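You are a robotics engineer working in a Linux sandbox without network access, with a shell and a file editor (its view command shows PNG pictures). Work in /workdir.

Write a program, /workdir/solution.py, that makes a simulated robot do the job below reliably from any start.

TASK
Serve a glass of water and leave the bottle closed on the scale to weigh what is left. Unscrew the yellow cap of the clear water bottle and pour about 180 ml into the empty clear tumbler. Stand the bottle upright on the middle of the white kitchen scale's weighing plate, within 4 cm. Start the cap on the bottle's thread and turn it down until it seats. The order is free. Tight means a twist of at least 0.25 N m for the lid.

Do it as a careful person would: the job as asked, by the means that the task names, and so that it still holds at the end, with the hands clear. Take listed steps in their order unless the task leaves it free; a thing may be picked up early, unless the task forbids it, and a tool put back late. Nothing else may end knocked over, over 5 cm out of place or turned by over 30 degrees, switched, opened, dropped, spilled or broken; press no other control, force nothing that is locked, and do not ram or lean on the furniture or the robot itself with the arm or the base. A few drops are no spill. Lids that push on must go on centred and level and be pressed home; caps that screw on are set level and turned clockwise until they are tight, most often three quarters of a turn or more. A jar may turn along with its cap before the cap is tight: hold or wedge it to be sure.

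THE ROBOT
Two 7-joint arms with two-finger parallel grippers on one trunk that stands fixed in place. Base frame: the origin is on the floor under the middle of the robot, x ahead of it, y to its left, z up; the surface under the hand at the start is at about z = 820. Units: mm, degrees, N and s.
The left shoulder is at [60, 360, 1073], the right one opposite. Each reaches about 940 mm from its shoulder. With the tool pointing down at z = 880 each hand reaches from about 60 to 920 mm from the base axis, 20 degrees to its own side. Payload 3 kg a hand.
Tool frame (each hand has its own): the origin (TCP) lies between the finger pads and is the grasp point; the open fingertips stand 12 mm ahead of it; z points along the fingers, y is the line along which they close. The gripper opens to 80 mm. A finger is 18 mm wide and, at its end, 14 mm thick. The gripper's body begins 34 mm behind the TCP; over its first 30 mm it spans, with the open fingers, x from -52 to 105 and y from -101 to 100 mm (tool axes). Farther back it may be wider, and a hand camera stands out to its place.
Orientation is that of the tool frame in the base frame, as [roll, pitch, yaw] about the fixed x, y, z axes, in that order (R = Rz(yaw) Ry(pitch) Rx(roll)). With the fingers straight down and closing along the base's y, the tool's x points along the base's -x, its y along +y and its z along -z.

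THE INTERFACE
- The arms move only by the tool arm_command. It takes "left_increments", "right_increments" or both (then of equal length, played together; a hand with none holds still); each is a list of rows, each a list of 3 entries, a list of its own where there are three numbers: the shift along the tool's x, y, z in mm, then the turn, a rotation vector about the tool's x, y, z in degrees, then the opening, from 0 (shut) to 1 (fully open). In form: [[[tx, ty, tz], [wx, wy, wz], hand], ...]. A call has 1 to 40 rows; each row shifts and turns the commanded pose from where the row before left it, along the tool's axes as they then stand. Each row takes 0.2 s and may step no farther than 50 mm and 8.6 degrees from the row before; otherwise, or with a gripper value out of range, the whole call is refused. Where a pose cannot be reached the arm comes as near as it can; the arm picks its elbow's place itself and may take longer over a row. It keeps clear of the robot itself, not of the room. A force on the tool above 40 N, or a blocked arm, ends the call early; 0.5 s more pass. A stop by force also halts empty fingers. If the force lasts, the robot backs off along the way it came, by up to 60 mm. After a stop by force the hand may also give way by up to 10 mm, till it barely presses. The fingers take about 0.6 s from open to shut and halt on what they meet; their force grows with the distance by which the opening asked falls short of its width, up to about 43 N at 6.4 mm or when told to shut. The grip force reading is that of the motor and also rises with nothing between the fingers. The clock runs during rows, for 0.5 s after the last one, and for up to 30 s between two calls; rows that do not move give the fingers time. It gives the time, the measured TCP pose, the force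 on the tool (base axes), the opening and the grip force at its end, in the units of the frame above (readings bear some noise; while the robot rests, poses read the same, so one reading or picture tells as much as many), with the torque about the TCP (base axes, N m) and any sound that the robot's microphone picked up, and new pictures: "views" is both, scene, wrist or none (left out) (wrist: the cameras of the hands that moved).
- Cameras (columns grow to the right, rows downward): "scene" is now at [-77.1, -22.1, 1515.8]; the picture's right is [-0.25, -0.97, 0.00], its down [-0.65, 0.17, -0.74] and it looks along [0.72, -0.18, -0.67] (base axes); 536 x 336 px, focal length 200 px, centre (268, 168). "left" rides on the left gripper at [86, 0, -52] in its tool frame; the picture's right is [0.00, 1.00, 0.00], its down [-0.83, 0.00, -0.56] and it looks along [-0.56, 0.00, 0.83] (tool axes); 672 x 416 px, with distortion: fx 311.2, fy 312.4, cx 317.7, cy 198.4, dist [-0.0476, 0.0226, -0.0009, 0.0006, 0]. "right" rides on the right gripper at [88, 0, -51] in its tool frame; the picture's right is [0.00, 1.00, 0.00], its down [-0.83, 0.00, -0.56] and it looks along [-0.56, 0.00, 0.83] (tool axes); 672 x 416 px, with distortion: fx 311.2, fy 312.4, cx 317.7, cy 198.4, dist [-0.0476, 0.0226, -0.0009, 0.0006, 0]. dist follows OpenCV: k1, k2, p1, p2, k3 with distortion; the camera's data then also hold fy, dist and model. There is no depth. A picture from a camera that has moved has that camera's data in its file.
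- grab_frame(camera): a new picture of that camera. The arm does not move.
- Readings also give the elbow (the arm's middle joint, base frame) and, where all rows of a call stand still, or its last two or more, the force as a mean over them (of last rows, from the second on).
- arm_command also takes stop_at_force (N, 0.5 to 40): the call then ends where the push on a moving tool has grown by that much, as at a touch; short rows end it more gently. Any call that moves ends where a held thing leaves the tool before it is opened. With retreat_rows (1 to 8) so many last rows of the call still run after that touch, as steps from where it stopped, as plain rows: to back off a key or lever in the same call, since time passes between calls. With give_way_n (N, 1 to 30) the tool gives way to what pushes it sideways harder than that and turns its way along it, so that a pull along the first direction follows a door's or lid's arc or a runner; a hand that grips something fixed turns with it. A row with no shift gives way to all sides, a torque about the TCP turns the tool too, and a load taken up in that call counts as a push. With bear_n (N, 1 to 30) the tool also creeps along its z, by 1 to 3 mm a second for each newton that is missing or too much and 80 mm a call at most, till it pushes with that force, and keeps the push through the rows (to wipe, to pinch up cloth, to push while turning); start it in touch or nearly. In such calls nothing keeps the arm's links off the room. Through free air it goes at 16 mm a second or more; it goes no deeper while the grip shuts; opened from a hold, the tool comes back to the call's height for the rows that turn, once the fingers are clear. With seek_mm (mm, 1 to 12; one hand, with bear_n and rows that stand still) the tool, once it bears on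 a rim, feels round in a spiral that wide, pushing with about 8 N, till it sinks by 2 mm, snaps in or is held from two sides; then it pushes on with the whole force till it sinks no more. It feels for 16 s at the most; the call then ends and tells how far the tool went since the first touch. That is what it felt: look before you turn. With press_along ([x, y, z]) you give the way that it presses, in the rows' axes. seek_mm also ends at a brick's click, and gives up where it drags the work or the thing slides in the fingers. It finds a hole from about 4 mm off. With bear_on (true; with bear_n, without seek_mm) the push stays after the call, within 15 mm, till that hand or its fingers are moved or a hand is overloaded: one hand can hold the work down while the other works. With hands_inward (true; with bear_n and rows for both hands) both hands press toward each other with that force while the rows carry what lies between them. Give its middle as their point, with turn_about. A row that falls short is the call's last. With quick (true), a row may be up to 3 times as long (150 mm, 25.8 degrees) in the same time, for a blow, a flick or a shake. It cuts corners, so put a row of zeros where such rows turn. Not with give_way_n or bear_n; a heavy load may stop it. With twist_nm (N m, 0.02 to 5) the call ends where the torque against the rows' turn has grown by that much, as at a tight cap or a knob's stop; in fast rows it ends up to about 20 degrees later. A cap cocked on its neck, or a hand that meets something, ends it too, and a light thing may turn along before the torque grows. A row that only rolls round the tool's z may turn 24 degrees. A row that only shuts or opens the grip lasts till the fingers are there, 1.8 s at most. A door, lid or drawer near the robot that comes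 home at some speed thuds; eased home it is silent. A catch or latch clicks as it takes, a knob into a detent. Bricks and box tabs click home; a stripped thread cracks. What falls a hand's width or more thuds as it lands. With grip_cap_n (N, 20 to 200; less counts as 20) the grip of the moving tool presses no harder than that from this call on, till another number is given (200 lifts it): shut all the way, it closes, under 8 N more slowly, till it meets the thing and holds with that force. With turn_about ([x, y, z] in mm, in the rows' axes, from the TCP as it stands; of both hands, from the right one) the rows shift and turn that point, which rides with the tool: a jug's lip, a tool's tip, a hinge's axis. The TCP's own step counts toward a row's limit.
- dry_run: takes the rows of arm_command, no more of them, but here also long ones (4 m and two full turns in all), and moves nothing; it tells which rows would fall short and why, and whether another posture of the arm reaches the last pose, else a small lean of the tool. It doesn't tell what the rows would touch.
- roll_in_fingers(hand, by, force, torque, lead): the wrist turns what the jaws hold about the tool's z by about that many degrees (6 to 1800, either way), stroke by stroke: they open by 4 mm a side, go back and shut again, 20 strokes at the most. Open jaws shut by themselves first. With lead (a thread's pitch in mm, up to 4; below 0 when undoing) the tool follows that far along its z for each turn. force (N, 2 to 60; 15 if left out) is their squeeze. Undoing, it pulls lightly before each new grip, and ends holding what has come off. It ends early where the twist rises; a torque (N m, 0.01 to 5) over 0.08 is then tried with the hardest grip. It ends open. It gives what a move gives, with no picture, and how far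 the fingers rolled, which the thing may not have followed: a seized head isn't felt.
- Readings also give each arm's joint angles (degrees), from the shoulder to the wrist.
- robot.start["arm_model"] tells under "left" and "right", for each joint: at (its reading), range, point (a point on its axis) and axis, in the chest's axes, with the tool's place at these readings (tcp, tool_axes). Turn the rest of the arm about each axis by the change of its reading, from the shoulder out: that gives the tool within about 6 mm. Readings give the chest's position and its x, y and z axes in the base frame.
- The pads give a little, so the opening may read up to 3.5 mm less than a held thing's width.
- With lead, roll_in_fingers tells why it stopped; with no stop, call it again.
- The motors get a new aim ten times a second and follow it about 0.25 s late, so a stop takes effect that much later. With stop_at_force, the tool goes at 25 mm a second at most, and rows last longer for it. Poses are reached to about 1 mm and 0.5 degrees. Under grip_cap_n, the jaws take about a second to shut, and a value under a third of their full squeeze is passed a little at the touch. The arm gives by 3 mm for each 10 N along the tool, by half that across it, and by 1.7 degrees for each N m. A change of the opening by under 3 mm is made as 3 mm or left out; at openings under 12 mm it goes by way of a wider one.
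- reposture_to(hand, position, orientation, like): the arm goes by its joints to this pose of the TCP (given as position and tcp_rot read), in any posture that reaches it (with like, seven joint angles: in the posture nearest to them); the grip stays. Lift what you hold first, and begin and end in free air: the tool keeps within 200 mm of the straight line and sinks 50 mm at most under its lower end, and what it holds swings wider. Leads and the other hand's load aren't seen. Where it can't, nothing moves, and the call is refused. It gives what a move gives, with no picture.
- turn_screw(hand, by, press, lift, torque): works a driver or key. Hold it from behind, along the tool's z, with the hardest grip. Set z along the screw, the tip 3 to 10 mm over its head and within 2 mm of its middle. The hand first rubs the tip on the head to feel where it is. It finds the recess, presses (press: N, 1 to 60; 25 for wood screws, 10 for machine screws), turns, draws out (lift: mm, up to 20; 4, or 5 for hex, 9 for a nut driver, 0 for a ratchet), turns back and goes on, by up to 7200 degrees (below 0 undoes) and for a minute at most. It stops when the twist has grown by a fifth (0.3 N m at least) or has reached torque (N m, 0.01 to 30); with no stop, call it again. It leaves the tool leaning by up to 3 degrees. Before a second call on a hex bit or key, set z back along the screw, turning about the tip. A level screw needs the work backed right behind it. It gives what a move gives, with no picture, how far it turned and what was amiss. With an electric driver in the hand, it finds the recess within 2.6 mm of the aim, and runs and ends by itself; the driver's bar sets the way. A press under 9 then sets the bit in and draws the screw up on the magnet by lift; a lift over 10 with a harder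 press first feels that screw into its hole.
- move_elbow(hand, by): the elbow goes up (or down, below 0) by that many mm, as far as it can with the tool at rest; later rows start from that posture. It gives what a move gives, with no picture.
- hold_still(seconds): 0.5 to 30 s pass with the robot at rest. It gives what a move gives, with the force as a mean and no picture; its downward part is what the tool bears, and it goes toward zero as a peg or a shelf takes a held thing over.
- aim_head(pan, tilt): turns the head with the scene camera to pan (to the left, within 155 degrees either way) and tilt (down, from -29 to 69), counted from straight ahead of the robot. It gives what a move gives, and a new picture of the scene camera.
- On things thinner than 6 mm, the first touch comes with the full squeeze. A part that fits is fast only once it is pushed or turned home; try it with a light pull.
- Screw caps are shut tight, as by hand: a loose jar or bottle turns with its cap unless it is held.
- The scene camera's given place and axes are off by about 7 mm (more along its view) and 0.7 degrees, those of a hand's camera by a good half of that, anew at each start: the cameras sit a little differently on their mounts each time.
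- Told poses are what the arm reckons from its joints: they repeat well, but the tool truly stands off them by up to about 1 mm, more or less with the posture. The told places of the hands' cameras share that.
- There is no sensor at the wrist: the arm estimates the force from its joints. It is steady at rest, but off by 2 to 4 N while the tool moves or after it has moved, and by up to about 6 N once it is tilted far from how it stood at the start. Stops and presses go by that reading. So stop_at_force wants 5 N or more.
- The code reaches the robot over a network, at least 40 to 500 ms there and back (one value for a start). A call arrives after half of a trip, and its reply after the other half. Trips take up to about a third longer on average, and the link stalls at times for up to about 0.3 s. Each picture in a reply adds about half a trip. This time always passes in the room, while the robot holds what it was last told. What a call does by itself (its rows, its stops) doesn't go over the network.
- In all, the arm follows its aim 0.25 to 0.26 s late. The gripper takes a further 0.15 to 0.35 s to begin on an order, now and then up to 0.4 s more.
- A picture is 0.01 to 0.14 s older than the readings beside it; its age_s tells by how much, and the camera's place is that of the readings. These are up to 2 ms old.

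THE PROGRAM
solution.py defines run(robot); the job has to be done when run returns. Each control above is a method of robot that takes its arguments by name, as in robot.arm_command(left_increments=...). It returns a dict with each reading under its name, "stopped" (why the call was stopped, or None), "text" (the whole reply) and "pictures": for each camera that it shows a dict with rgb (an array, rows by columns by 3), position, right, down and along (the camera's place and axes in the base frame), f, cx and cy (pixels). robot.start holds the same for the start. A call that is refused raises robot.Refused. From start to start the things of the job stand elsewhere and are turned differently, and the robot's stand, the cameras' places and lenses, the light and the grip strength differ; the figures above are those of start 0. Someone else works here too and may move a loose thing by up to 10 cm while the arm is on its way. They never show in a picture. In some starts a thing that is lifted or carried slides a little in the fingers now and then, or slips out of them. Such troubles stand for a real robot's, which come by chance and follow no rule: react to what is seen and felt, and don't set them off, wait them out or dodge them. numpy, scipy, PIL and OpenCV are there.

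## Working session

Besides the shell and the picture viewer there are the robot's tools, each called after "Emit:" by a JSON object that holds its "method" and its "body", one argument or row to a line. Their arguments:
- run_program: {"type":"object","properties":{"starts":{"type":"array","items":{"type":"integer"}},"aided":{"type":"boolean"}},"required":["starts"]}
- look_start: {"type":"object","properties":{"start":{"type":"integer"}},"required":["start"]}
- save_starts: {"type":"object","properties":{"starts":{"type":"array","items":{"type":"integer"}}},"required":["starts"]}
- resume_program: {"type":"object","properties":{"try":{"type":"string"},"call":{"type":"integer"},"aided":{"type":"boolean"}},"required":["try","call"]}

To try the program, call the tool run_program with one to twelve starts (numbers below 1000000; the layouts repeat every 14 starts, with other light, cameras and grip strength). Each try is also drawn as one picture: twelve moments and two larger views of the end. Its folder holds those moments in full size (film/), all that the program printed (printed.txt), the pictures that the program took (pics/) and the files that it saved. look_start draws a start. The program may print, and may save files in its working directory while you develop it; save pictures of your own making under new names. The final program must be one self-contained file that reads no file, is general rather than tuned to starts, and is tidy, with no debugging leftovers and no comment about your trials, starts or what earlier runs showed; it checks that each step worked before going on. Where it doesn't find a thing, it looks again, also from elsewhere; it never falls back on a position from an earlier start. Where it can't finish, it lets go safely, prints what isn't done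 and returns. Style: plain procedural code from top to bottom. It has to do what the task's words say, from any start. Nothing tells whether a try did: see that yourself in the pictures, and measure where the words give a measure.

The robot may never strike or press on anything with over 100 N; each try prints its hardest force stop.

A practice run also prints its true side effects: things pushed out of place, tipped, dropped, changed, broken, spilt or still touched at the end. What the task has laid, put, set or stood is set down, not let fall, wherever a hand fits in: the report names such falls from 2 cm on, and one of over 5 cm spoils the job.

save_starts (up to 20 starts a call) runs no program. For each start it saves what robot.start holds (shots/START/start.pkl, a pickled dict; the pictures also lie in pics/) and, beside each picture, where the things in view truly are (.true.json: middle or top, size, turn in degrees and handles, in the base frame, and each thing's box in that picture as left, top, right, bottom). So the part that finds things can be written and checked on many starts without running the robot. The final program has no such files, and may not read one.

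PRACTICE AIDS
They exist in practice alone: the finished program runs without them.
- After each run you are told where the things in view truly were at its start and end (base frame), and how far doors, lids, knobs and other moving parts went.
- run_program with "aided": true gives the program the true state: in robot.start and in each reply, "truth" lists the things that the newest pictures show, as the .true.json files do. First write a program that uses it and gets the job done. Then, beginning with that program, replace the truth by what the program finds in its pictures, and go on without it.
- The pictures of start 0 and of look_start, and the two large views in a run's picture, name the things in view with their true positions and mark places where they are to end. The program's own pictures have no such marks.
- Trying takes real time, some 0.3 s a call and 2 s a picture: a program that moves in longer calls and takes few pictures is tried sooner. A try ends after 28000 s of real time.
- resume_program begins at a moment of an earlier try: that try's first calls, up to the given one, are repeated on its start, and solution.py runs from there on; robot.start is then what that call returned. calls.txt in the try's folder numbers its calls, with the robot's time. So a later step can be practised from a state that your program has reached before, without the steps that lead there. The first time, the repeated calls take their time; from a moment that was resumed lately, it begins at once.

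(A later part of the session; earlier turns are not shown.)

```bash
cd /workdir; cat src/c_motion.py src/d_plan.py src/e_steps.py; cat dev/e7.py dev/e9.py dev/wrap.py dev/base.py dev/show.py
```

```text
# ---------------------------------------------------------------- the robot

def pose_of(bot, hand):
    rotation = Rotation.from_euler("xyz", bot.now[hand + "_tcp_rot"], degrees=True)
    return np.array(bot.now[hand + "_position"]), rotation.as_matrix()


def rows_along(bot, hand, path, step, turn):
    rows, last = [], pose_of(bot, hand)
    for goal in path:
        angle = np.degrees(Rotation.from_matrix(last[1].T @ goal[1]).magnitude())
        count = int(np.ceil(max(np.linalg.norm(goal[0] - last[0]) / step, angle / turn, 1)))
        for pose in between(last, goal, count):
            spin = Rotation.from_matrix(last[1].T @ pose[1]).as_rotvec(degrees=True)
            rows.append([((pose[0] - last[0]) @ last[1]).tolist(), spin.tolist(), bot.opening[hand]])
            last = pose
    return rows


def play(bot, hand, rows, **options):
    """Run the rows; returns why they were stopped, or None."""
    for first in range(0, len(rows), 40):
        bot.now = bot.robot.arm_command(**{hand + "_increments": rows[first:first + 40]}, **options)
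        if bot.now["stopped"]:
            break
    return bot.now["stopped"]


def move(bot, hand, path, step=45, turn=8):
    """Go through free air along the poses."""
    stopped = play(bot, hand, rows_along(bot, hand, path, step, turn))
    if stopped or np.linalg.norm(pose_of(bot, hand)[0] - path[-1][0]) > 12:
        raise Trouble(f"the {hand} hand did not get where it should ({stopped})")


def feel(bot, hand, goal, force, step=3):
    """Creep toward the pose; tells whether something was met on the way."""
    return bool(play(bot, hand, rows_along(bot, hand, [goal], step, 2), stop_at_force=force))


def reachable(bot, hand, path):
    reply = bot.robot.dry_run(**{hand + "_increments": rows_along(bot, hand, path, 2000, 120)})
    return "short" not in reply["text"]


def roll(bot, degrees, step=22, lead=0.0, **options):
    """Turn the right hand clockwise about its fingers, advancing by the lead each turn."""
    count = int(np.ceil(abs(degrees) / step))
    row = [[0, 0, lead * degrees / count / 360], [0, 0, degrees / count], bot.opening["right"]]
    return play(bot, "right", [row] * count, **options)


def grip(bot, hand, opening):
    bot.opening[hand] = opening
    play(bot, hand, [[[0, 0, 0], [0, 0, 0], opening]])


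def holds(bot, hand):
    return 4 < bot.now[hand + "_gripper_width"] - 80 * bot.opening[hand] < 15


def look(bot, hand):
    return developed(bot.robot.grab_frame(camera=hand)["pictures"][hand], bot.mount[hand])


# ---------------------------------------------------------------- ways for the left hand

def beside(foot, azimuth, height, back=0):
    """The left hand's pose at a height on the bottle, drawn back from the grasp by so much."""
    rotation = sideways(azimuth)
    return foot + UP * height - rotation[:, 2] * (3 + back), rotation


def over_glass(rim, azimuth, tilt, mouth):
    """The pose that pours with the lip a little short of the glass's middle."""
    rotation = sideways(azimuth)
    place = rim - rotation @ [0, mouth[0] + 10, mouth[2]]
    return np.array([*place[:2], POUR_LEVEL]), rotation @ turned(UP, tilt)


def clearance(bot, seen, path, shape):
    """The least gap between a shape on the left hand and the glass or the spray bottle."""
    ends = [pose_of(bot, "left"), *path]
    poses = [pose for a, b in zip(ends, path) for pose in between(a, b, 4)]
    points = np.vstack([place + shape @ rotation.T for place, rotation in poses])
    gap = np.inf
    for axis, radius, top in ((seen.glass, RIM_RADIUS + 1, RIM + 1), (seen.spray, SPRAY_RADIUS, SPRAY_TOP)):
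        if axis is not None:
            out = np.stack([np.hypot(*(points - axis)[:, :2].T) - radius, points[:, 2] - top])
            gap = min(gap, (np.hypot(*np.maximum(out, 0)) + np.minimum(out.max(0), 0)).min())
    return gap


def azimuths(place):
    """Finger directions for the left hand at a place, each with its cost.

    The wrist can't point the fingers straight away from the shoulder; it works best a little
    to the left of that.
    """
    easiest = heading(place - SHOULDER["left"]) + 28
    return [(easiest + off, abs(off) / 4) for off in range(-10, 61, 5)]


def choose(bot, seen, options, shape):
    """Of the options (cost, path, result), the result of the best that is clear and in reach."""
    gaps = [clearance(bot, seen, path, shape) for _, path, _ in options]
    for gap, (_, path, result) in sorted(zip(gaps, options), key=lambda o: o[1][0] - min(o[0], 30)):
        if gap > 3 and reachable(bot, "left", path):
            print("   CHOSE", result, round(gap, 1))
            return result
    raise Trouble("the left hand has no clear way")


def with_bottle(height):
    return np.vstack([HAND_SHAPE, (BOTTLE_SHAPE - UP * height) @ sideways(0) + [0, 0, 3]])


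# ---------------------------------------------------------------- looking around

def search(bot, find, target, what):
    """Look at a place with the right hand's camera, from one side after another."""
    for swing, distance in ((25, 260), (0, 300), (50, 280), (10, 420)):
        away = turned(UP, heading(target - SHOULDER["right"]) + swing)[:, 0]
        view = aimed(np.array([*(target - away * distance)[:2], RIM + 320]), target)
        if reachable(bot, "right", [view]):
            move(bot, "right", [view])
            found = find(look(bot, "right"))
            if found is not None:
                return found
    raise Trouble(f"the {what} is not to be seen")


def first_found(find, cams):
    return next((found for found in map(find, cams) if found is not None), None)


def plate_middle(seen):
    display, facing = seen.scale
    return display + facing @ [103, 0, 0]


def park(bot, seen):
    """The right hand waits beside the scale, out of the left hand's way, with the display in view."""
    display = seen.scale[0]
    move(bot, "right", [aimed(display + [-30, -270, 340], display + [100, 130, 0])])


def survey(bot, seen):
    """Turn the left hand sideways and find the bottle, the glass, the scale and the spray bottle."""
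    cams = [developed(bot.robot.start["pictures"][hand], bot.mount[hand]) for hand in ("right", "left")]
    move(bot, "right", [aimed(np.array([520, -130, 1280]), [800, 150, 900])])
    ready = Rotation.from_matrix(sideways(20) @ turned([0, 1, 0], -15))
    bot.now = bot.robot.reposture_to(
        hand="left", position=[560, 210, 1180], orientation=ready.as_euler("xyz", degrees=True).tolist(),
        like=[16, 39, 4, 103, -132, 58, -29])
    cams = [look(bot, "left"), look(bot, "right"), *cams]
    seen.spray = find_spray(cams[:2])
    middle = np.array([770, 0, TABLE + 60])
    for what, find in (("bottle", lambda cam: find_bottle(cam, TABLE, True)), ("glass", find_tumbler), ("scale", find_scale)):
        found = first_found(find, cams)
        setattr(seen, what, search(bot, find, middle, what) if found is None else found)
    print("   SEEN", seen.bottle, seen.glass, plate_middle(seen), seen.spray)
    park(bot, seen)


# ---------------------------------------------------------------- the bottle

def take_bottle(bot, seen, grips):
    """Take the standing bottle from the side, at one of the heights; returns the height taken."""
    for _ in range(6):
        foot = seen.bottle
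        azimuth, height = choose(bot, seen, [
            (cost + 15 * rank,
             [beside(foot, azimuth, 255, 70), beside(foot, azimuth, height, 60), beside(foot, azimuth, height)],
             (azimuth, height))
            for rank, height in enumerate(grips) for azimuth, cost in azimuths(foot)], HAND_SHAPE)
        for level in (255, max(height, 170)):
            move(bot, "left", [beside(seen.bottle, azimuth, level, 70)])
            cam = look(bot, "left")
            found = find_bottle(cam, foot[2], not seen.open)
            print("   SEEN bottle", found)
            if found is None:
                raise Trouble("the bottle is not to be seen")
            if level == 255 or apart(found, seen.bottle) > 10:
                seen.bottle = found
            if apart(found, foot) > 15:
                break
        else:
            move(bot, "left", [beside(seen.bottle, azimuth, height, 60)], step=30)
            move(bot, "left", [beside(seen.bottle, azimuth, height)], step=20)
            grip(bot, "left", ON_CAP if height == TOP_GRIP else ON_BOTTLE)
            if holds(bot, "left"):
                return height
            grip(bot, "left", 1)
            move(bot, "left", [beside(seen.bottle, azimuth, height, 60)], step=20)
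        move(bot, "left", [beside(foot, azimuth, 255, 70)])
    raise Trouble("the bottle could not be taken")


def lift_bottle(bot, seen):
    start = pose_of(bot, "left")
    move(bot, "left", [raised(start, 12)], step=6)
    move(bot, "left", [raised(start, CARRY_LEVEL - seen.bottle[2])], step=25)


def stand_on_scale(bot, seen, height):
    """Set the held bottle down on the plate's middle, let go and draw back to see the display."""
    for _ in range(3):
        middle = plate_middle(seen)
        nearer = turned(UP, heading(SHOULDER["left"] - middle))[:, 0]
        foot, azimuth = choose(bot, seen, [
            (cost + off, [beside(foot, azimuth, height + CARRY_LEVEL - PLATE), beside(foot, azimuth, height),
                          beside(foot, azimuth, height, 60), beside(foot, azimuth, 155, 180)], (foot, azimuth))
            for off in (0, 20) for foot in [middle + nearer * off] for azimuth, cost in azimuths(foot)],
            with_bottle(height))
        move(bot, "left", [beside(foot, azimuth, height + CARRY_LEVEL - PLATE)], step=35)
        seen.scale = find_scale(look(bot, "right")) or seen.scale
        print("   SEEN plate", plate_middle(seen))
        if apart(plate_middle(seen), middle) < 10:
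            break
    move(bot, "left", [beside(foot, azimuth, height + 20)], step=25)
    if not feel(bot, "left", beside(foot, azimuth, height - 8), 5):
        raise Trouble("the bottle did not meet the plate")
    seen.bottle = foot
    let_go_of_bottle(bot, seen)


def let_go_of_bottle(bot, seen):
    grip(bot, "left", 1)
    place, rotation = pose_of(bot, "left")
    move(bot, "left", [(place - rotation[:, 2] * 60, rotation),
                       beside(seen.bottle, heading(rotation[:, 2]), 155, 180)], step=30)


def weigh(bot, seen):
    cam = look(bot, "left")
    print("   SEEN bottle", find_bottle(cam, PLATE, not seen.open))
    return 0


# ---------------------------------------------------------------- the cap

def centre_over(bot, seen, find, azimuth, by):
    """Hover over the neck and measure it from two opposite sides, so that camera errors cancel."""
    for _ in range(3):
        move(bot, "right", [(seen.bottle + UP * (CAP_GRIP + 43), downward(azimuth))])
        first = find(look(bot, "right"))
        roll(bot, by)
        second = find(look(bot, "right"))
        print("   SEEN neck", first, second)
        if first is not None and second is not None and apart(first, second) < 8:
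            seen.bottle = (first + second) / 2
            return seen.bottle + UP * CAP_GRIP, downward(azimuth - by)
        roll(bot, -by)
        azimuth += 10 * np.sign(by)
    raise Trouble("the bottle's neck is not to be seen")


def fresh_grip(bot, by):
    grip(bot, "right", 0.6)
    roll(bot, by)
    grip(bot, "right", ON_CAP)


def unscrew(bot, seen):
    """Turn the cap off and keep it in the right hand; returns the hand's height on the seated cap."""
    seat = centre_over(bot, seen, lambda cam: find_bottle(cam, PLATE, True), 85, 180)
    bot.opening["right"] = 0.6
    move(bot, "right", [raised(seat, 20)])
    move(bot, "right", [seat], step=10)
    grip(bot, "right", ON_CAP)
    seated = pose_of(bot, "right")[0][2]
    for _ in range(4):
        if not holds(bot, "right"):
            raise Trouble("the cap is not in the fingers")
        roll(bot, -30, step=5, lead=LEAD)
        roll(bot, -270, step=12, lead=LEAD)
        loose = pose_of(bot, "right")
        if not feel(bot, "right", raised(loose, 14), 8):
            move(bot, "right", [raised(seat, 43)[:1] + loose[1:]])
            seen.open = True
            roll(bot, 130)
            return seated
        move(bot, "right", [loose])
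        fresh_grip(bot, 300)
    raise Trouble("the cap does not come off")


def screw_on(bot, seen, seated):
    seat = centre_over(bot, seen, lambda cam: find_bottle(cam, PLATE, False), 28, -180)
    move(bot, "right", [raised(seat, 16)])
    feel(bot, "right", raised(seat, -3), 6, step=2)
    print("   TOUCH", pose_of(bot, "right")[0][2] - seated)
    play(bot, "right", [[[0, 0, 0.5], [0, 0, 0], ON_CAP]])
    stopped = roll(bot, 200, step=8, lead=LEAD, twist_nm=0.5) or roll(bot, 100, step=3, lead=LEAD / 2, twist_nm=0.55)
    print("   SEAT", pose_of(bot, "right")[0][2] - seated)
    if not stopped:
        fresh_grip(bot, -180)
        roll(bot, 120, step=3, twist_nm=0.55)
    grip(bot, "right", 0.6)
    move(bot, "right", [raised(pose_of(bot, "right"), 45)], step=20)
    seen.open = False
    roll(bot, -140)


# ---------------------------------------------------------------- the water

def pour(bot, seen, first, last):
    """Tilt the bottle over the glass, slowly from the first tilt to the last, and let it run out."""
    mouth = np.array([MOUTH - POUR_GRIP, 0, 3])
    high = CARRY_LEVEL + POUR_GRIP - POUR_LEVEL
    for _ in range(4):
        rim = seen.glass
        azimuth = choose(bot, seen, [
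            (cost, [raised(over_glass(rim, azimuth, 0, mouth), high), raised(over_glass(rim, azimuth, 40, mouth), high),
                    over_glass(rim, azimuth, first - 8, mouth), over_glass(rim, azimuth, last, mouth)], azimuth)
            for azimuth, cost in azimuths(rim + [0, 128, 0])], with_bottle(POUR_GRIP))
        upper = [raised(over_glass(rim, azimuth, tilt, mouth), high) for tilt in (0, 40)]
        move(bot, "left", upper[:1], step=30)
        seen.glass = search(bot, find_tumbler, rim, "glass")
        print("   SEEN glass", seen.glass)
        if apart(seen.glass, rim) > 15:
            park(bot, seen)
            continue
        move(bot, "left", [upper[1], over_glass(seen.glass, azimuth, first - 8, mouth)], step=15, turn=5)
        cam = look(bot, "right")
        print("   SEEN glass", find_tumbler(cam), "mouth", find_mouth(cam, pose_of(bot, "left")))
        break
    move(bot, "left", [over_glass(seen.glass, azimuth, first, mouth)], turn=2)
    rows = rows_along(bot, "left", [over_glass(seen.glass, azimuth, last, mouth)], 5, 0.4)
    play(bot, "left", rows + [[[0, 0, 0], [0, 0, 0], ON_BOTTLE]] * 15)
    print("   TILT", np.degrees(np.arccos(pose_of(bot, "left")[1][2, 0])).round(2), "asked", last)
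    move(bot, "left", [over_glass(seen.glass, azimuth, first - 8, mouth), *upper[::-1]], step=15, turn=5)
    park(bot, seen)


def run(robot):
    bot = SimpleNamespace(robot=robot, now=robot.start, opening={"left": 1, "right": 1}, mount={})
    for hand in ("left", "right"):
        bot.mount[hand] = mounting_error(robot.start["pictures"][hand], pose_of(bot, hand))
    seen = SimpleNamespace(bottle=None, glass=None, scale=None, spray=None, open=False)
    survey(bot, seen)
    height = take_bottle(bot, seen, (CARRY_GRIP, TOP_GRIP))
    lift_bottle(bot, seen)
    stand_on_scale(bot, seen, height)
    weigh(bot, seen)
    take_bottle(bot, seen, (POUR_GRIP,))
    seated = unscrew(bot, seen)
    park(bot, seen)
    first = 74
    for last in (79, 82, 84.5, 86.5, 88.5, 90.5):
        lift_bottle(bot, seen)
        pour(bot, seen, first, last)
        first = last - 2
        stand_on_scale(bot, seen, POUR_GRIP)
        weigh(bot, seen)
        take_bottle(bot, seen, (POUR_GRIP,))
    screw_on(bot, seen, seated)
    park(bot, seen)
    let_go_of_bottle(bot, seen)
    weigh(bot, seen)
import pickle
def run(robot):
    bot = SimpleNamespace(robot=robot, now=robot.start, opening={"left": 50/80, "right": 22/80}, mount=MOUNT)
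    seen = SimpleNamespace(bottle=np.array([741,-166,838.]), glass=np.array([646,-16,911.]), scale=(np.array([644.,-182,838]),np.eye(3)), spray=np.array([842,442,1025.]), open=True)
    grip(bot, "right", 22/80); grip(bot, "left", 50/80); print(bot.now['left_gripper_force'], bot.now['right_gripper_force'])
    seated = 1052.8
    first = 74
    for last in (79, 82, 84.5, 86.5, 88.5, 90.5):
        for k in range(4):
            start = pose_of(bot, "left")
            st = play(bot, "left", rows_along(bot, "left", [raised(start, 95)], 6, 5))
            if not st and holds(bot, "left"): break
            let_go_of_bottle(bot, seen)
            weigh(bot, seen)
            take_bottle(bot, seen, (POUR_GRIP,))
        pour(bot, seen, first, last)
        first = last - 2
        stand_on_scale(bot, seen, POUR_GRIP)
        weigh(bot, seen)
        take_bottle(bot, seen, (POUR_GRIP,))
    screw_on(bot, seen, seated)
    park(bot, seen)
    let_go_of_bottle(bot, seen)
    weigh(bot, seen)
MOUNT={h:np.array(v) for h,v in {'left': [-4.626, -1.875, -1.715, 0.029, -0.442, -0.738], 'right': [-1.658, 3.915, 6.228, -0.049, -0.067, -0.07]}.items()}


import time as _time
np.set_printoptions(precision=1, suppress=True, linewidth=200)
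TRUTH = {}
class Logged:
    def __init__(s, robot):
        s.r = robot; s.start = robot.start; s.Refused = robot.Refused; s.n = 0; s.w0 = _time.time(); s.truth(robot.start)
    def truth(s, r):
        t = r.get('truth') or []
        t = t.get('things', t) if isinstance(t, dict) else t
        for o in t:
            v = (o.get('centre') or o.get('top'), o.get('yaw'), o.get('tilt'))
            if o['name'] in ('water bottle', 'tumbler', 'lid', 'kitchen scale pan', 'spray bottle', 'sponge') and TRUTH.get(o['name']) != v:
                print('      TRUE', o['name'], *v)
            TRUTH[o['name']] = v
    def __getattr__(s, name):
        f = getattr(s.r, name)
        def call(**k):
            r = f(**k); s.n += 1
            hand = k.get('hand') or k.get('camera') or ('left' if 'left_increments' in k else 'right')
            rows = k.get(hand + '_increments')
            opt = {a: b for a, b in k.items() if not a.endswith('increments') and a not in ('hand', 'camera', 'position', 'orientation', 'like')}
            line = '%3d %s %s %s %s' % (s.n, name.replace('arm_command', 'arm'), hand[0].upper(), len(rows) if rows else '', opt or '')
            if hand + '_position' in r:
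                line += ' t%.1f w%d p%s e%s F%s M%s g%s q7 %s' % (r['t'], _time.time() - s.w0, r[hand + '_position'], r[hand + '_tcp_rot'], r[hand + '_contact_force'], r[hand + '_ft_torque'], [r['left_gripper_width'], r['right_gripper_width']], r[hand + '_joint angles'][6])
            print(line.replace(', ', ' '))
            if r.get('stopped'): print('      STOP', r['stopped'][:150])
            if name != 'grab_frame':
                ex = [l for l in r['text'].split('\n') if l and not l.startswith(('left_', 'right_', 't:', 'chest', 'head', 'left joints', 'right joints', 'stopped'))]
                if ex: print('      TEXT', ' | '.join(ex)[:400])
            s.truth(r)
            return r
        return call
_run = run
def run(robot):
    _run(Logged(robot))
import sys,glob,pickle,json,re; sys.path.insert(0,'/workdir/dev')
from cam import load
SRC=open('/workdir/src/a_head.py').read()+open('/workdir/src/b_vision.py').read()
exec(SRC)
np.set_printoptions(precision=1,suppress=True,linewidth=200)
def mounts(n):
    s=pickle.load(open(f'/workdir/shots/{n}/start.pkl','rb'))
    return {h:mounting_error(s['pictures'][h],(np.array(s[h+'_position']),Rotation.from_euler('xyz',s[h+'_tcp_rot'],degrees=True).as_matrix())) for h in('left','right')}
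import sys,cv2,numpy as np
# usage: show.py out cols scale files...   (wrist pictures are turned upright with suffix :r)
out,cols,sc=sys.argv[1],int(sys.argv[2]),float(sys.argv[3])
ims=[]
for f in sys.argv[4:]:
    r=f.endswith(':r'); f=f[:-2] if r else f
    im=cv2.imread(f)
    if r: im=im[::-1,::-1]
    im=cv2.resize(im,(int(672*sc),int(416*sc)),interpolation=cv2.INTER_CUBIC)
    im=np.clip(im*(210/np.percentile(im,97)),0,255).astype(np.uint8)
    cv2.putText(im,'/'.join(f.split('/')[-3::2]),(5,15),0,0.45,(0,255,255),1)
    ims.append(im)
while len(ims)%cols: ims.append(ims[0]*0)
cv2.imwrite(out,np.vstack([np.hstack(ims[i:i+cols]) for i in range(0,len(ims),cols)]))
```

```bash
cd /workdir; ls runs/011_start22 runs/011_start22/pics | grep -v json | tr '\n' ' '; echo; cut -c1-230 runs/011_start22/printed.txt | head -230
```

```text
runs/011_start22: calls.txt film film.png pics printed.txt solution.py  runs/011_start22/pics: 072_left.png 075_left.png 080_left.png 082_left.png 094_right.png 101_right.png 103_right.png 113_right.png 119_left.png 122_left.png 124_left.png 135_right.png 142_right.png 144_right.png 153_right.png 158_left.png 162_left.png 164_left.png 174_right.png 176_right.png 185_right.png 190_left.png 194_left.png 196_left.png 206_right.png 208_right.png 216_right.png 222_left.png 225_left.png 227_left.png 237_right.png 239_right.png 247_right.png 253_left.png 256_left.png 258_left.png 268_right.png 270_right.png 278_right.png 283_left.png 286_left.png 288_left.png 294_right.png 296_right.png 314_left.png 
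      TRUE water bottle [741.0, -166.0, 944.0] 4.0 0
      TRUE tumbler [648.0, -13.0, 866.0] -97.0 0
      TRUE lid [644.0, -357.0, 1149.0] 168.0 17
  1 arm R 1  t76.2 w2 p[644.0 -358.7 1153.2] e[179.9 17.1 -108.3] F[1.1 1.5 0.3] M[-0.15 0.25 0.15] g[57.9 30.6] q7 -82.5
  2 arm L 1  t77.2 w3 p[737.3 -167.3 933.1] e[44.7 -90.0 155.4] F[-1.0 2.0 -0.7] M[-0.36 0.43 -0.23] g[57.9 30.6] q7 -58.5
49.4 52.4
  3 arm L 16  t81.1 w9 p[738.0 -167.6 1027.3] e[-155.1 -90.0 -4.8] F[1.0 1.4 -0.9] M[-0.42 0.36 -0.23] g[50.4 30.6] q7 -63.2
      STOP stopped in row 16 (left hand): the held thing left the tool; the commanded pose is now the measured one
      TRUE water bottle [744.0, -180.0, 945.0] 7.0 3
  4 arm L 1  t82.5 w11 p[738.0 -167.6 1027.2] e[56.8 -90.0 143.3] F[0.8 2.1 -1.9] M[-0.38 0.35 -0.26] g[80.1 30.6] q7 -63.2
      TRUE water bottle [745.0, -185.0, 944.0] 7.0 0
  5 arm L 8  t85.0 w13 p[569.5 -228.3 993.0] e[-101.7 -90.0 -58.2] F[0.0 2.4 -0.4] M[-0.37 0.36 -0.34] g[80.1 30.6] q7 -54.6
      TRUE lid [645.0, -357.0, 1149.0] 168.0 17
  6 grab_frame L  
      TRUE kitchen scale pan [747.0, -180.0, 838.0] -90.0 None
      TRUE lid [644.0, -357.0, 1149.0] 168.0 17
   SEEN bottle [ 743. -181.  838.]
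  7 dry_run L 3 
      TEXT every row is in reach
   CHOSE (np.float64(20.317734073245383), 95.0) 31.7
  8 arm L 4  t87.5 w16 p[672.2 -192.4 1092.7] e[-140.2 -89.8 -19.6] F[-0.7 2.2 -0.8] M[-0.39 0.36 -0.25] g[80.1 30.6] q7 -64.7
  9 grab_frame L  
   SEEN bottle [ 743.4 -181.9  838. ]
 10 arm L 1  t89.0 w18 p[672.4 -190.9 1093.0] e[-117.9 -90.0 -41.5] F[0.2 1.4 -1.2] M[-0.36 0.29 -0.27] g[80.1 30.6] q7 -64.7
 11 dry_run L 3 
      TEXT every row is in reach
   CHOSE (np.float64(4.588491902863645), 95.0) 31.2
 12 arm L 3  t90.8 w20 p[670.6 -188.1 1093.4] e[-5.7 -90.0 -169.9] F[-0.3 1.9 0.1] M[-0.39 0.47 -0.15] g[80.1 30.6] q7 -55.2
 13 grab_frame L  
   SEEN bottle [ 743.3 -181.3  838. ]
 14 arm L 2  t92.6 w22 p[671.4 -186.5 1007.7] e[2.7 -90.0 -178.1] F[-0.6 0.9 -0.2] M[-0.41 0.35 -0.22] g[80.1 30.6] q7 -48.2
      TRUE lid [645.0, -358.0, 1149.0] 168.0 17
 15 grab_frame L  
      TRUE lid [644.0, -357.0, 1149.0] 168.0 17
   SEEN bottle [ 742.5 -181.3  838. ]
 16 arm L 3  t94.6 w24 p[680.1 -186.9 934.6] e[13.0 -89.9 171.5] F[0.5 3.5 0.1] M[-0.41 0.4 -0.44] g[80.1 30.6] q7 -44.3
 17 arm L 4  t96.2 w25 p[740.0 -180.9 931.4] e[-139.8 -90.0 -35.6] F[-1.8 2.1 0.0] M[-0.5 0.48 -0.33] g[80.1 30.6] q7 -48.7
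 18 arm L 1  t97.7 w27 p[740.1 -181.4 932.2] e[-67.7 -90.0 -107.6] F[-1.1 1.0 1.4] M[-0.52 0.39 -0.36] g[59.6 30.6] q7 -48.7
      TRUE water bottle [745.0, -181.0, 945.0] 7.0 1
 19 arm L 16  t101.7 w32 p[740.9 -180.8 1025.9] e[30.6 -90.0 153.9] F[0.4 1.4 -5.5] M[-0.44 0.2 -0.08] g[59.4 30.6] q7 -54.2
      TRUE water bottle [745.0, -181.0, 1012.0] 8.0 0
      TRUE lid [645.0, -357.0, 1149.0] 168.0 17
 20 dry_run L 4 
      TEXT every row is in reach
      TRUE water bottle [745.0, -181.0, 1011.0] 8.0 0
   CHOSE 5.061520606801626 20.0
 21 arm L 11  t105.2 w38 p[630.7 111.1 1027.7] e[7.5 -90.0 177.5] F[1.4 0.4 -4.3] M[-0.41 0.24 -0.23] g[59.4 30.6] q7 -23.7
      TRUE water bottle [635.0, 111.0, 1013.0] 9.0 0
      TRUE tumbler [576.0, 70.0, 866.0] -22.0 0
      TRUE lid [645.0, -358.0, 1149.0] 168.0 17
      TRUE sponge [679.0, 320.0, 836.0] None None
      TRUE spray bottle [849.0, 440.0, 955.0] -120.0 0
 22 dry_run R 1 
      TEXT every row is in reach
      TRUE water bottle [635.0, 111.0, 1014.0] 9.0 0
      TRUE lid [645.0, -357.0, 1149.0] 168.0 17
 23 arm R 6  t107.6 w41 p[549.8 -155.1 1186.9] e[180.0 5.0 -124.5] F[0.0 1.0 -0.5] M[-0.09 0.04 0.16] g[59.4 30.6] q7 -35.7
      TRUE water bottle [636.0, 111.0, 1013.0] 9.0 0
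      TRUE lid [550.0, -155.0, 1182.0] 153.0 5
 24 grab_frame R  
      TRUE water bottle [636.0, 111.0, 1014.0] 9.0 0
      TRUE lid [550.0, -155.0, 1183.0] 154.0 5
   SEEN glass [576.  66. 911.]
 25 arm R 6  t110.2 w46 p[644.7 -358.4 1154.0] e[-180.0 17.2 -108.2] F[0.0 2.0 -0.3] M[-0.15 0.11 0.02] g[59.4 30.4] q7 -82.7
      TRUE water bottle [635.0, 111.0, 1014.0] 9.0 0
      TRUE lid [645.0, -357.0, 1147.0] 172.0 17
 26 dry_run L 4 
      TEXT every row is in reach
      TRUE lid [645.0, -357.0, 1146.0] 172.0 17
   CHOSE 10.16673502769006 21.1
 27 arm L 4  t112.2 w49 p[550.6 191.4 1027.9] e[53.0 -89.9 137.4] F[1.0 0.1 -4.9] M[-0.47 0.29 -0.07] g[59.4 30.4] q7 -22.1
      TRUE water bottle [555.0, 192.0, 1013.0] 14.0 1
      TRUE lid [645.0, -356.0, 1146.0] 172.0 17
 28 dry_run R 1 
      TEXT every row is in reach
 29 arm R 7  t114.8 w53 p[502.4 -86.9 1186.5] e[179.9 5.0 -115.1] F[1.1 1.0 -0.5] M[-0.06 0.15 0.04] g[59.4 30.4] q7 -37.2
      TRUE water bottle [555.0, 191.0, 1014.0] 14.0 1
      TRUE lid [502.0, -87.0, 1179.0] 166.0 5
 30 grab_frame R  
      TRUE lid [502.0, -86.0, 1180.0] 166.0 5
   SEEN glass [576.  66. 911.]
 31 arm L 15  t119.4 w60 p[549.5 191.8 964.5] e[-90.3 -23.9 -79.6] F[-0.4 1.1 -2.6] M[-0.6 0.56 -0.27] g[59.4 30.4] q7 -81.2
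      TRUE water bottle [552.0, 206.0, 959.0] 12.0 66
 32 grab_frame R  
   SEEN glass [576.  66. 911.] mouth None
 33 arm L 4  t121.5 w71 p[551.2 191.2 963.1] e[-89.9 -16.2 -79.7] F[0.0 2.0 -4.0] M[-0.55 0.26 -0.26] g[59.4 30.4] q7 -88.7
      TRUE water bottle [553.0, 206.0, 959.0] 11.0 74
 34 arm L 29  t128.2 w145 p[551.7 191.4 964.5] e[-89.8 -10.9 -80.1] F[0.2 1.5 -4.1] M[-0.44 0.32 -0.26] g[59.4 30.4] q7 -93.8
      TRUE water bottle [554.0, 206.0, 962.0] 11.0 79
   TILT 79.1 asked 79
 35 arm L 17  t132.4 w188 p[550.2 192.1 1027.9] e[-73.6 -89.6 -96.3] F[-0.4 1.9 -5.5] M[-0.42 0.08 -0.21] g[59.4 30.4] q7 -22.4
      TRUE water bottle [555.0, 192.0, 1014.0] 14.0 0
 36 arm R 7  t134.7 w192 p[643.3 -358.8 1155.0] e[-179.7 17.1 -108.3] F[-0.1 0.9 0.7] M[-0.06 0.05 0.14] g[59.4 30.1] q7 -82.5
      TRUE water bottle [555.0, 193.0, 1014.0] 14.0 0
      TRUE lid [643.0, -360.0, 1144.0] 173.0 17
 37 dry_run L 4 
      TEXT every row is in reach
      TRUE water bottle [554.0, 192.0, 1014.0] 14.0 0
   CHOSE (array([ 747., -182.,  838.]), np.float64(-10.271229592564424)) 21.2
 38 arm L 13  t138.5 w203 p[743.9 -182.7 1027.3] e[-140.5 -89.9 -49.8] F[-0.5 4.6 -4.5] M[-0.4 0.29 -0.43] g[59.4 30.1] q7 -43.5
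      TRUE water bottle [747.0, -183.0, 1010.0] -5.0 0
      TRUE tumbler [580.0, -12.0, 866.0] -77.0 0
 39 grab_frame R  
      TRUE water bottle [747.0, -183.0, 1011.0] -5.0 0
      TRUE lid [643.0, -361.0, 1144.0] 172.0 17
   SEEN plate [ 747.5 -183.8  838. ]
 40 arm L 3  t140.7 w208 p[744.5 -181.3 961.5] e[-15.4 -89.8 -174.8] F[-1.2 1.5 7.0] M[-0.27 0.48 -0.11] g[59.4 30.1] q7 -38.2
      TRUE water bottle [748.0, -182.0, 944.0] -5.0 0
      TRUE lid [643.0, -360.0, 1144.0] 173.0 17
 41 arm L 13 {'stop_at_force': 5} t142.1 w211 p[744.5 -181.6 961.5] e[-27.1 -89.7 -163.1] F[-0.3 1.9 -1.2] M[-0.35 0.3 -0.13] g[59.4 30.1] q7 -38.3
      STOP stopped in row 3 (left hand): the force on the tool changed by as much as was asked; the commanded pose now lies on the row's line, as far along as th
      TRUE lid [643.0, -360.0, 1144.0] 172.0 17
 42 arm L 1  t143.5 w213 p[743.7 -180.5 961.7] e[-158.1 -89.9 -32.2] F[0.0 1.6 0.1] M[-0.38 0.33 -0.06] g[80.1 30.1] q7 -38.3
      TRUE water bottle [748.0, -183.0, 944.0] -5.0 0
      TRUE lid [643.0, -360.0, 1144.0] 173.0 17
 43 arm L 7  t145.7 w216 p[567.4 -149.9 992.2] e[-155.2 -89.8 -35.2] F[-0.8 2.3 -1.2] M[-0.47 0.26 -0.16] g[80.1 30.1] q7 -31.1
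      TRUE lid [643.0, -360.0, 1144.0] 172.0 17
 44 grab_frame L  
      TRUE lid [643.0, -360.0, 1144.0] 173.0 17
   SEEN bottle [ 745.  -176.9  838. ]
 45 dry_run L 3 
      TEXT every row is in reach
      TRUE lid [643.0, -360.0, 1144.0] 172.0 17
   CHOSE (np.float64(-10.271229592564424), 95.0) 82.0
 46 arm L 4  t148.3 w220 p[674.4 -168.1 1093.6] e[69.5 -89.6 100.5] F[0.3 3.8 0.5] M[-0.43 0.44 -0.62] g[80.1 30.1] q7 -42.6
 47 grab_frame L  
   SEEN bottle [ 746.5 -178.5  838. ]
 48 arm L 2  t150.1 w223 p[675.3 -165.2 1008.7] e[-1.9 -89.4 171.4] F[0.0 2.1 2.3] M[-0.39 0.62 -0.17] g[80.1 30.1] q7 -34.8
      TRUE lid [642.0, -360.0, 1144.0] 173.0 17
 49 grab_frame L  
      TRUE lid [643.0, -360.0, 1144.0] 172.0 17
   SEEN bottle [ 744.8 -178.1  838. ]
 50 arm L 3  t152.1 w226 p[683.2 -166.5 932.8] e[172.6 -89.6 -2.9] F[-1.5 2.5 0.3] M[-0.34 0.26 -0.21] g[80.1 30.1] q7 -31.1
      TRUE lid [643.0, -360.0, 1144.0] 173.0 17
 51 arm L 4  t153.7 w228 p[743.6 -180.1 939.7] e[30.9 -89.5 138.9] F[-1.6 1.8 0.0] M[-0.39 0.27 -0.22] g[80.1 30.1] q7 -35.7
      TEXT the left forearm leant on something, up to 23 N
      TRUE tumbler [609.0, -18.0, 866.0] -75.0 0
      TRUE lid [642.0, -361.0, 1144.0] 172.0 17
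 52 arm L 1  t155.1 w230 p[743.3 -180.5 939.3] e[22.0 -89.7 147.5] F[-2.0 -1.3 9.8] M[-0.46 0.28 -0.32] g[59.4 30.1] q7 -35.7
      TEXT the left forearm leant on something, up to 21 N
      TRUE water bottle [748.0, -182.0, 945.0] -5.0 0
      TRUE lid [642.0, -360.0, 1144.0] 172.0 17
 53 arm L 16  t159.2 w237 p[743.7 -178.4 1026.3] e[-118.3 -89.8 -72.0] F[-0.3 1.6 -4.7] M[-0.37 0.3 -0.23] g[59.4 30.1] q7 -42.4
      TRUE water bottle [748.0, -179.0, 1032.0] -4.0 0
      TRUE lid [643.0, -360.0, 1144.0] 172.0 17
 54 dry_run L 4 
      TEXT every row is in reach
   CHOSE 10.16673502769006 20.5
 55 arm L 14  t163.2 w244 p[549.2 191.5 1027.9] e[108.2 -90.0 82.2] F[-0.1 1.0 -4.0] M[-0.35 0.38 -0.13] g[59.4 30.1] q7 -22.3
      TRUE water bottle [554.0, 192.0, 1033.0] 16.0 0
      TRUE lid [643.0, -361.0, 1143.0] 172.0 17
 56 dry_run R 1 
      TEXT every row is in reach
      TRUE water bottle [554.0, 191.0, 1033.0] 16.0 0
      TRUE lid [643.0, -360.0, 1144.0] 172.0 17
 57 arm R 7  t165.7 w249 p[503.4 -86.2 1186.5] e[-179.7 5.1 -115.2] F[0.6 0.2 -0.7] M[0.1 0.16 0.07] g[59.4 30.1] q7 -36.9
      TRUE lid [502.0, -89.0, 1176.0] 166.0 5
 58 grab_frame R  
      TRUE lid [502.0, -90.0, 1176.0] 166.0 5
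   SEEN glass [608. -20. 911.]
 59 arm R 7  t168.5 w254 p[644.1 -359.7 1154.1] e[179.9 17.1 -108.6] F[0.9 1.1 0.3] M[-0.08 -0.02 0.07] g[59.4 30.1] q7 -82.4
      TRUE lid [644.0, -361.0, 1143.0] 172.0 17
 60 dry_run L 4 
      TEXT every row is in reach
      TRUE lid [643.0, -361.0, 1142.0] 173.0 17
   CHOSE 3.304473709960437 23.4
 61 arm L 4  t170.4 w257 p[597.9 106.8 1028.1] e[-129.9 -90.0 -46.8] F[0.0 3.2 -3.9] M[-0.5 0.58 -0.47] g[59.4 30.1] q7 -23.1
      TRUE water bottle [603.0, 107.0, 1033.0] 9.0 0
 62 dry_run R 1 
      TEXT every row is in reach
 63 arm R 6  t172.8 w261 p[516.3 -162.1 1186.2] e[-180.0 5.1 -123.2] F[0.6 0.5 -0.1] M[0.0 0.18 0.08] g[59.4 30.1] q7 -37.2
      TRUE lid [514.0, -165.0, 1176.0] 158.0 5
 64 grab_frame R  
      TRUE lid [514.0, -164.0, 1177.0] 158.0 5
   SEEN glass [608. -22. 911.]
 65 arm L 15  t177.1 w273 p[598.0 106.3 964.2] e[-90.3 -21.2 -86.5] F[0.3 1.5 -2.8] M[-0.49 0.64 -0.23] g[59.4 30.1] q7 -85.7
      TRUE water bottle [603.0, 102.0, 966.0] 6.0 69
 66 grab_frame R  
      TRUE lid [515.0, -164.0, 1177.0] 158.0 5
   SEEN glass [608. -22. 911.] mouth None
 67 arm L 5  t179.6 w297 p[597.7 106.0 964.4] e[-89.9 -13.0 -86.7] F[0.0 2.4 -4.4] M[-0.61 0.37 -0.31] g[59.4 30.1] q7 -93.7
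      TRUE water bottle [603.0, 101.0, 966.0] 5.0 77
      TRUE lid [514.0, -164.0, 1177.0] 158.0 5
 68 arm L 28  t186.0 w393 p[597.7 106.2 963.7] e[-90.0 -7.8 -86.6] F[-0.6 3.1 -3.2] M[-0.67 0.51 -0.36] g[59.4 30.1] q7 -98.8
      TRUE water bottle [603.0, 102.0, 965.0] 5.0 82
   TILT 82.2 asked 82
 69 arm L 17  t190.2 w439 p[597.0 107.0 1027.9] e[-97.2 -89.6 -79.6] F[-1.3 2.5 -3.6] M[-0.5 0.39 -0.35] g[59.4 30.1] q7 -23.4
      TRUE water bottle [602.0, 107.0, 1033.0] 9.0 1
 70 arm R 6  t192.4 w443 p[643.8 -360.7 1153.4] e[-180.0 17.1 -108.3] F[0.6 1.2 0.4] M[-0.15 0.19 0.1] g[59.4 30.1] q7 -82.7
      TRUE water bottle [602.0, 107.0, 1033.0] 9.0 0
      TRUE lid [643.0, -362.0, 1143.0] 172.0 17
 71 dry_run L 4 
      TEXT every row is in reach
      TRUE water bottle [602.0, 107.0, 1034.0] 9.0 0
   CHOSE (array([ 747.5, -183.8,  838. ]), np.float64(4.657643684824002)) 21.1
 72 arm L 10  t195.9 w449 p[743.7 -183.8 1029.0] e[82.8 -89.8 101.9] F[-0.2 2.4 -3.7] M[-0.51 0.4 -0.25] g[59.4 30.1] q7 -55.3
      TRUE water bottle [749.0, -183.0, 1034.0] 11.0 0
 73 grab_frame R  
      TRUE water bottle [749.0, -183.0, 1035.0] 11.0 0
   SEEN plate [ 748.  -184.1  838. ]
 74 arm L 4  t198.2 w455 p[745.6 -184.8 953.6] e[51.4 -89.8 133.3] F[-1.8 3.1 -2.8] M[-0.3 0.53 -0.36] g[59.4 30.1] q7 -50.7
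      TRUE water bottle [750.0, -184.0, 959.0] 11.0 0
 75 arm L 10 {'stop_at_force': 5} t200.5 w459 p[744.9 -183.6 939.5] e[47.8 -89.9 137.0] F[-1.2 2.4 -1.4] M[-0.39 0.47 -0.35] g[59.4 30.1] q7 -49.8
      STOP stopped in row 7 (left hand): the force on the tool changed by as much as was asked; the commanded pose now lies on the row's line, as far along as th
      TRUE water bottle [750.0, -183.0, 945.0] 11.0 0
 76 arm L 1  t202.2 w462 p[745.0 -183.6 939.8] e[59.1 -89.8 125.7] F[-1.5 2.7 0.9] M[-0.43 0.46 -0.37] g[80.1 30.1] q7 -49.9
      TRUE water bottle [749.0, -184.0, 944.0] 11.0 0
 77 arm L 7  t204.4 w464 p[565.8 -198.0 992.5] e[-121.8 -90.0 -53.6] F[-0.2 2.5 0.7] M[-0.38 0.58 -0.3] g[80.1 30.1] q7 -43.4
 78 grab_frame L  
   SEEN bottle [ 746.8 -179.1  838. ]
 79 dry_run L 3 
      TEXT every row is in reach
   CHOSE (np.float64(4.657643684824002), 95.0) 30.7
 80 arm L 4  t206.9 w468 p[673.7 -190.9 1092.9] e[52.1 -90.0 132.7] F[-2.6 2.3 -1.5] M[-0.49 0.27 -0.38] g[80.1 30.1] q7 -55.7
 81 grab_frame L  
   SEEN bottle [ 747.4 -180.2  838. ]
 82 arm L 2  t208.8 w472 p[674.7 -185.3 1008.1] e[-78.1 -89.8 -97.2] F[0.6 2.3 -0.4] M[-0.45 0.39 -0.2] g[80.1 30.1] q7 -48.5
 83 grab_frame L  
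   SEEN bottle [ 746.4 -180.2  838. ]
 84 arm L 3  t210.7 w475 p[685.1 -185.6 934.0] e[-61.5 -89.8 -113.8] F[-0.1 2.3 0.6] M[-0.34 0.41 -0.3] g[80.1 30.1] q7 -44.4
 85 arm L 3  t212.1 w477 p[743.4 -181.4 931.9] e[137.1 -89.7 47.6] F[-0.7 1.5 0.2] M[-0.35 0.52 -0.22] g[80.1 30.1] q7 -48.8
 86 arm L 1  t213.6 w479 p[743.8 -181.0 932.4] e[137.9 -89.8 46.8] F[-0.7 0.5 1.6] M[-0.31 0.55 -0.25] g[59.2 30.1] q7 -48.8
      TRUE water bottle [749.0, -181.0, 945.0] 12.0 0
 87 arm L 16  t217.7 w487 p[744.6 -180.0 1026.5] e[144.1 -89.7 40.7] F[-0.4 2.8 -4.0] M[-0.29 0.19 -0.35] g[58.5 30.1] q7 -54.8
      TRUE water bottle [752.0, -180.0, 1039.0] 15.0 0
 88 dry_run L 4 
      TEXT every row is in reach
      TRUE water bottle [751.0, -180.0, 1038.0] 15.0 0
   CHOSE 3.132105012522292 20.3
 89 arm L 11  t221.1 w494 p[599.7 105.7 1027.5] e[37.6 -89.9 145.5] F[0.6 1.1 -2.6] M[-0.62 0.5 -0.19] g[58.7 30.1] q7 -22.6
```

```bash
cd /workdir; cat dev/kin.py; cat dev/cam.py; cd runs/011_start22/pics; python /workdir/dev/show.py /workdir/z.png 3 0.9 072_left.png 119_left.png 158_left.png 190_left.png 222_left.png 253_left.png 283_left.png 314_left.png 103_right.png
```

```text
import numpy as np
from scipy.spatial.transform import Rotation as Rot

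def rot(axis, deg):
    return Rot.from_rotvec(np.radians(deg)*np.asarray(axis,float)).as_matrix()

def arm_of(start, hand):
    m = start['arm_model'][hand]
    A = np.array(start['chest axes'],float).T
    o = np.array(start['chest position'],float)
    ax = np.array(m['axis'])@A.T
    ax /= np.linalg.norm(ax,axis=1)[:,None]
    return dict(at=np.array(m['at']), range=np.array(m['range']), point=np.array(m['point'])@A.T+o, axis=ax,
                tcp=A@np.array(m['tcp'])+o, tool=Rot.from_matrix(A@np.array(m['tool_axes']).T).as_matrix())

def fk(arm, q):
    q=np.atleast_2d(q); n=len(q)
    R=np.tile(np.eye(3),(n,1,1)); t=np.zeros((n,3)); P=[];A=[]
    for j in range(7):
        a=arm['axis'][j]; p=arm['point'][j]
        P.append(R@p+t); A.append(R@a)
        K=np.cross(np.eye(3),a); th=np.radians(q[:,j]-arm['at'][j])[:,None,None]
        Rj=np.eye(3)+np.sin(th)*K+(1-np.cos(th))*(K@K)
        R=R@Rj; t=P[-1]-R@p
    return R@arm['tcp']+t, R@arm['tool'], np.stack(P,1), np.stack(A,1)

def ik(arm, pos, R, q, iters=60, margin=0):
    q=np.array(np.atleast_2d(q),float)
    lo=arm['range'][:,0]+margin; hi=arm['range'][:,1]-margin
    for _ in range(iters):
        p,T,P,A=fk(arm,q)
        e=np.concatenate([(pos-p)/300, Rot.from_matrix(R@T.transpose(0,2,1)).as_rotvec()],1)
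        J=np.concatenate([np.cross(A,p[:,None]-P)/300,A],2)
        d=(J@np.linalg.solve(J.transpose(0,2,1)@J+1e-3*np.eye(6),e[...,None]))[...,0]
        d/=np.maximum(1,np.abs(d).max(1,keepdims=True)/0.4)
        q=np.clip(q+np.degrees(d),lo,hi)
    return q, np.linalg.norm(e,axis=1)*300

def side(az, pitch=0, up=1):
    z=np.array([np.cos(np.radians(az))*np.cos(np.radians(pitch)),np.sin(np.radians(az))*np.cos(np.radians(pitch)),-np.sin(np.radians(pitch))])
    y=np.cross(z,[0,0,up]); y/=np.linalg.norm(y)
    return np.column_stack([np.cross(y,z),y,z])
import json, cv2, numpy as np
def load(path):
    c=json.load(open(path.replace('.png','.json')))
    c={k:(np.array(v) if isinstance(v,list) else v) for k,v in c.items()}
    c['rgb']=cv2.imread(path)[...,::-1].copy()
    return c
def project(c,P):
    d=np.asarray(P,float)-c['position']
    z=d@c['along']; x=d@c['right']/z; y=d@c['down']/z
    k1,k2,p1,p2,k3=c.get('dist',np.zeros(5))
    r2=x*x+y*y; s=1+r2*(k1+r2*(k2+r2*k3))
    return np.stack([c['cx']+c['f']*(x*s+2*p1*x*y+p2*(r2+2*x*x)),c['cy']+c.get('fy',c['f'])*(y*s+p1*(r2+2*y*y)+2*p2*x*y)],-1)
```

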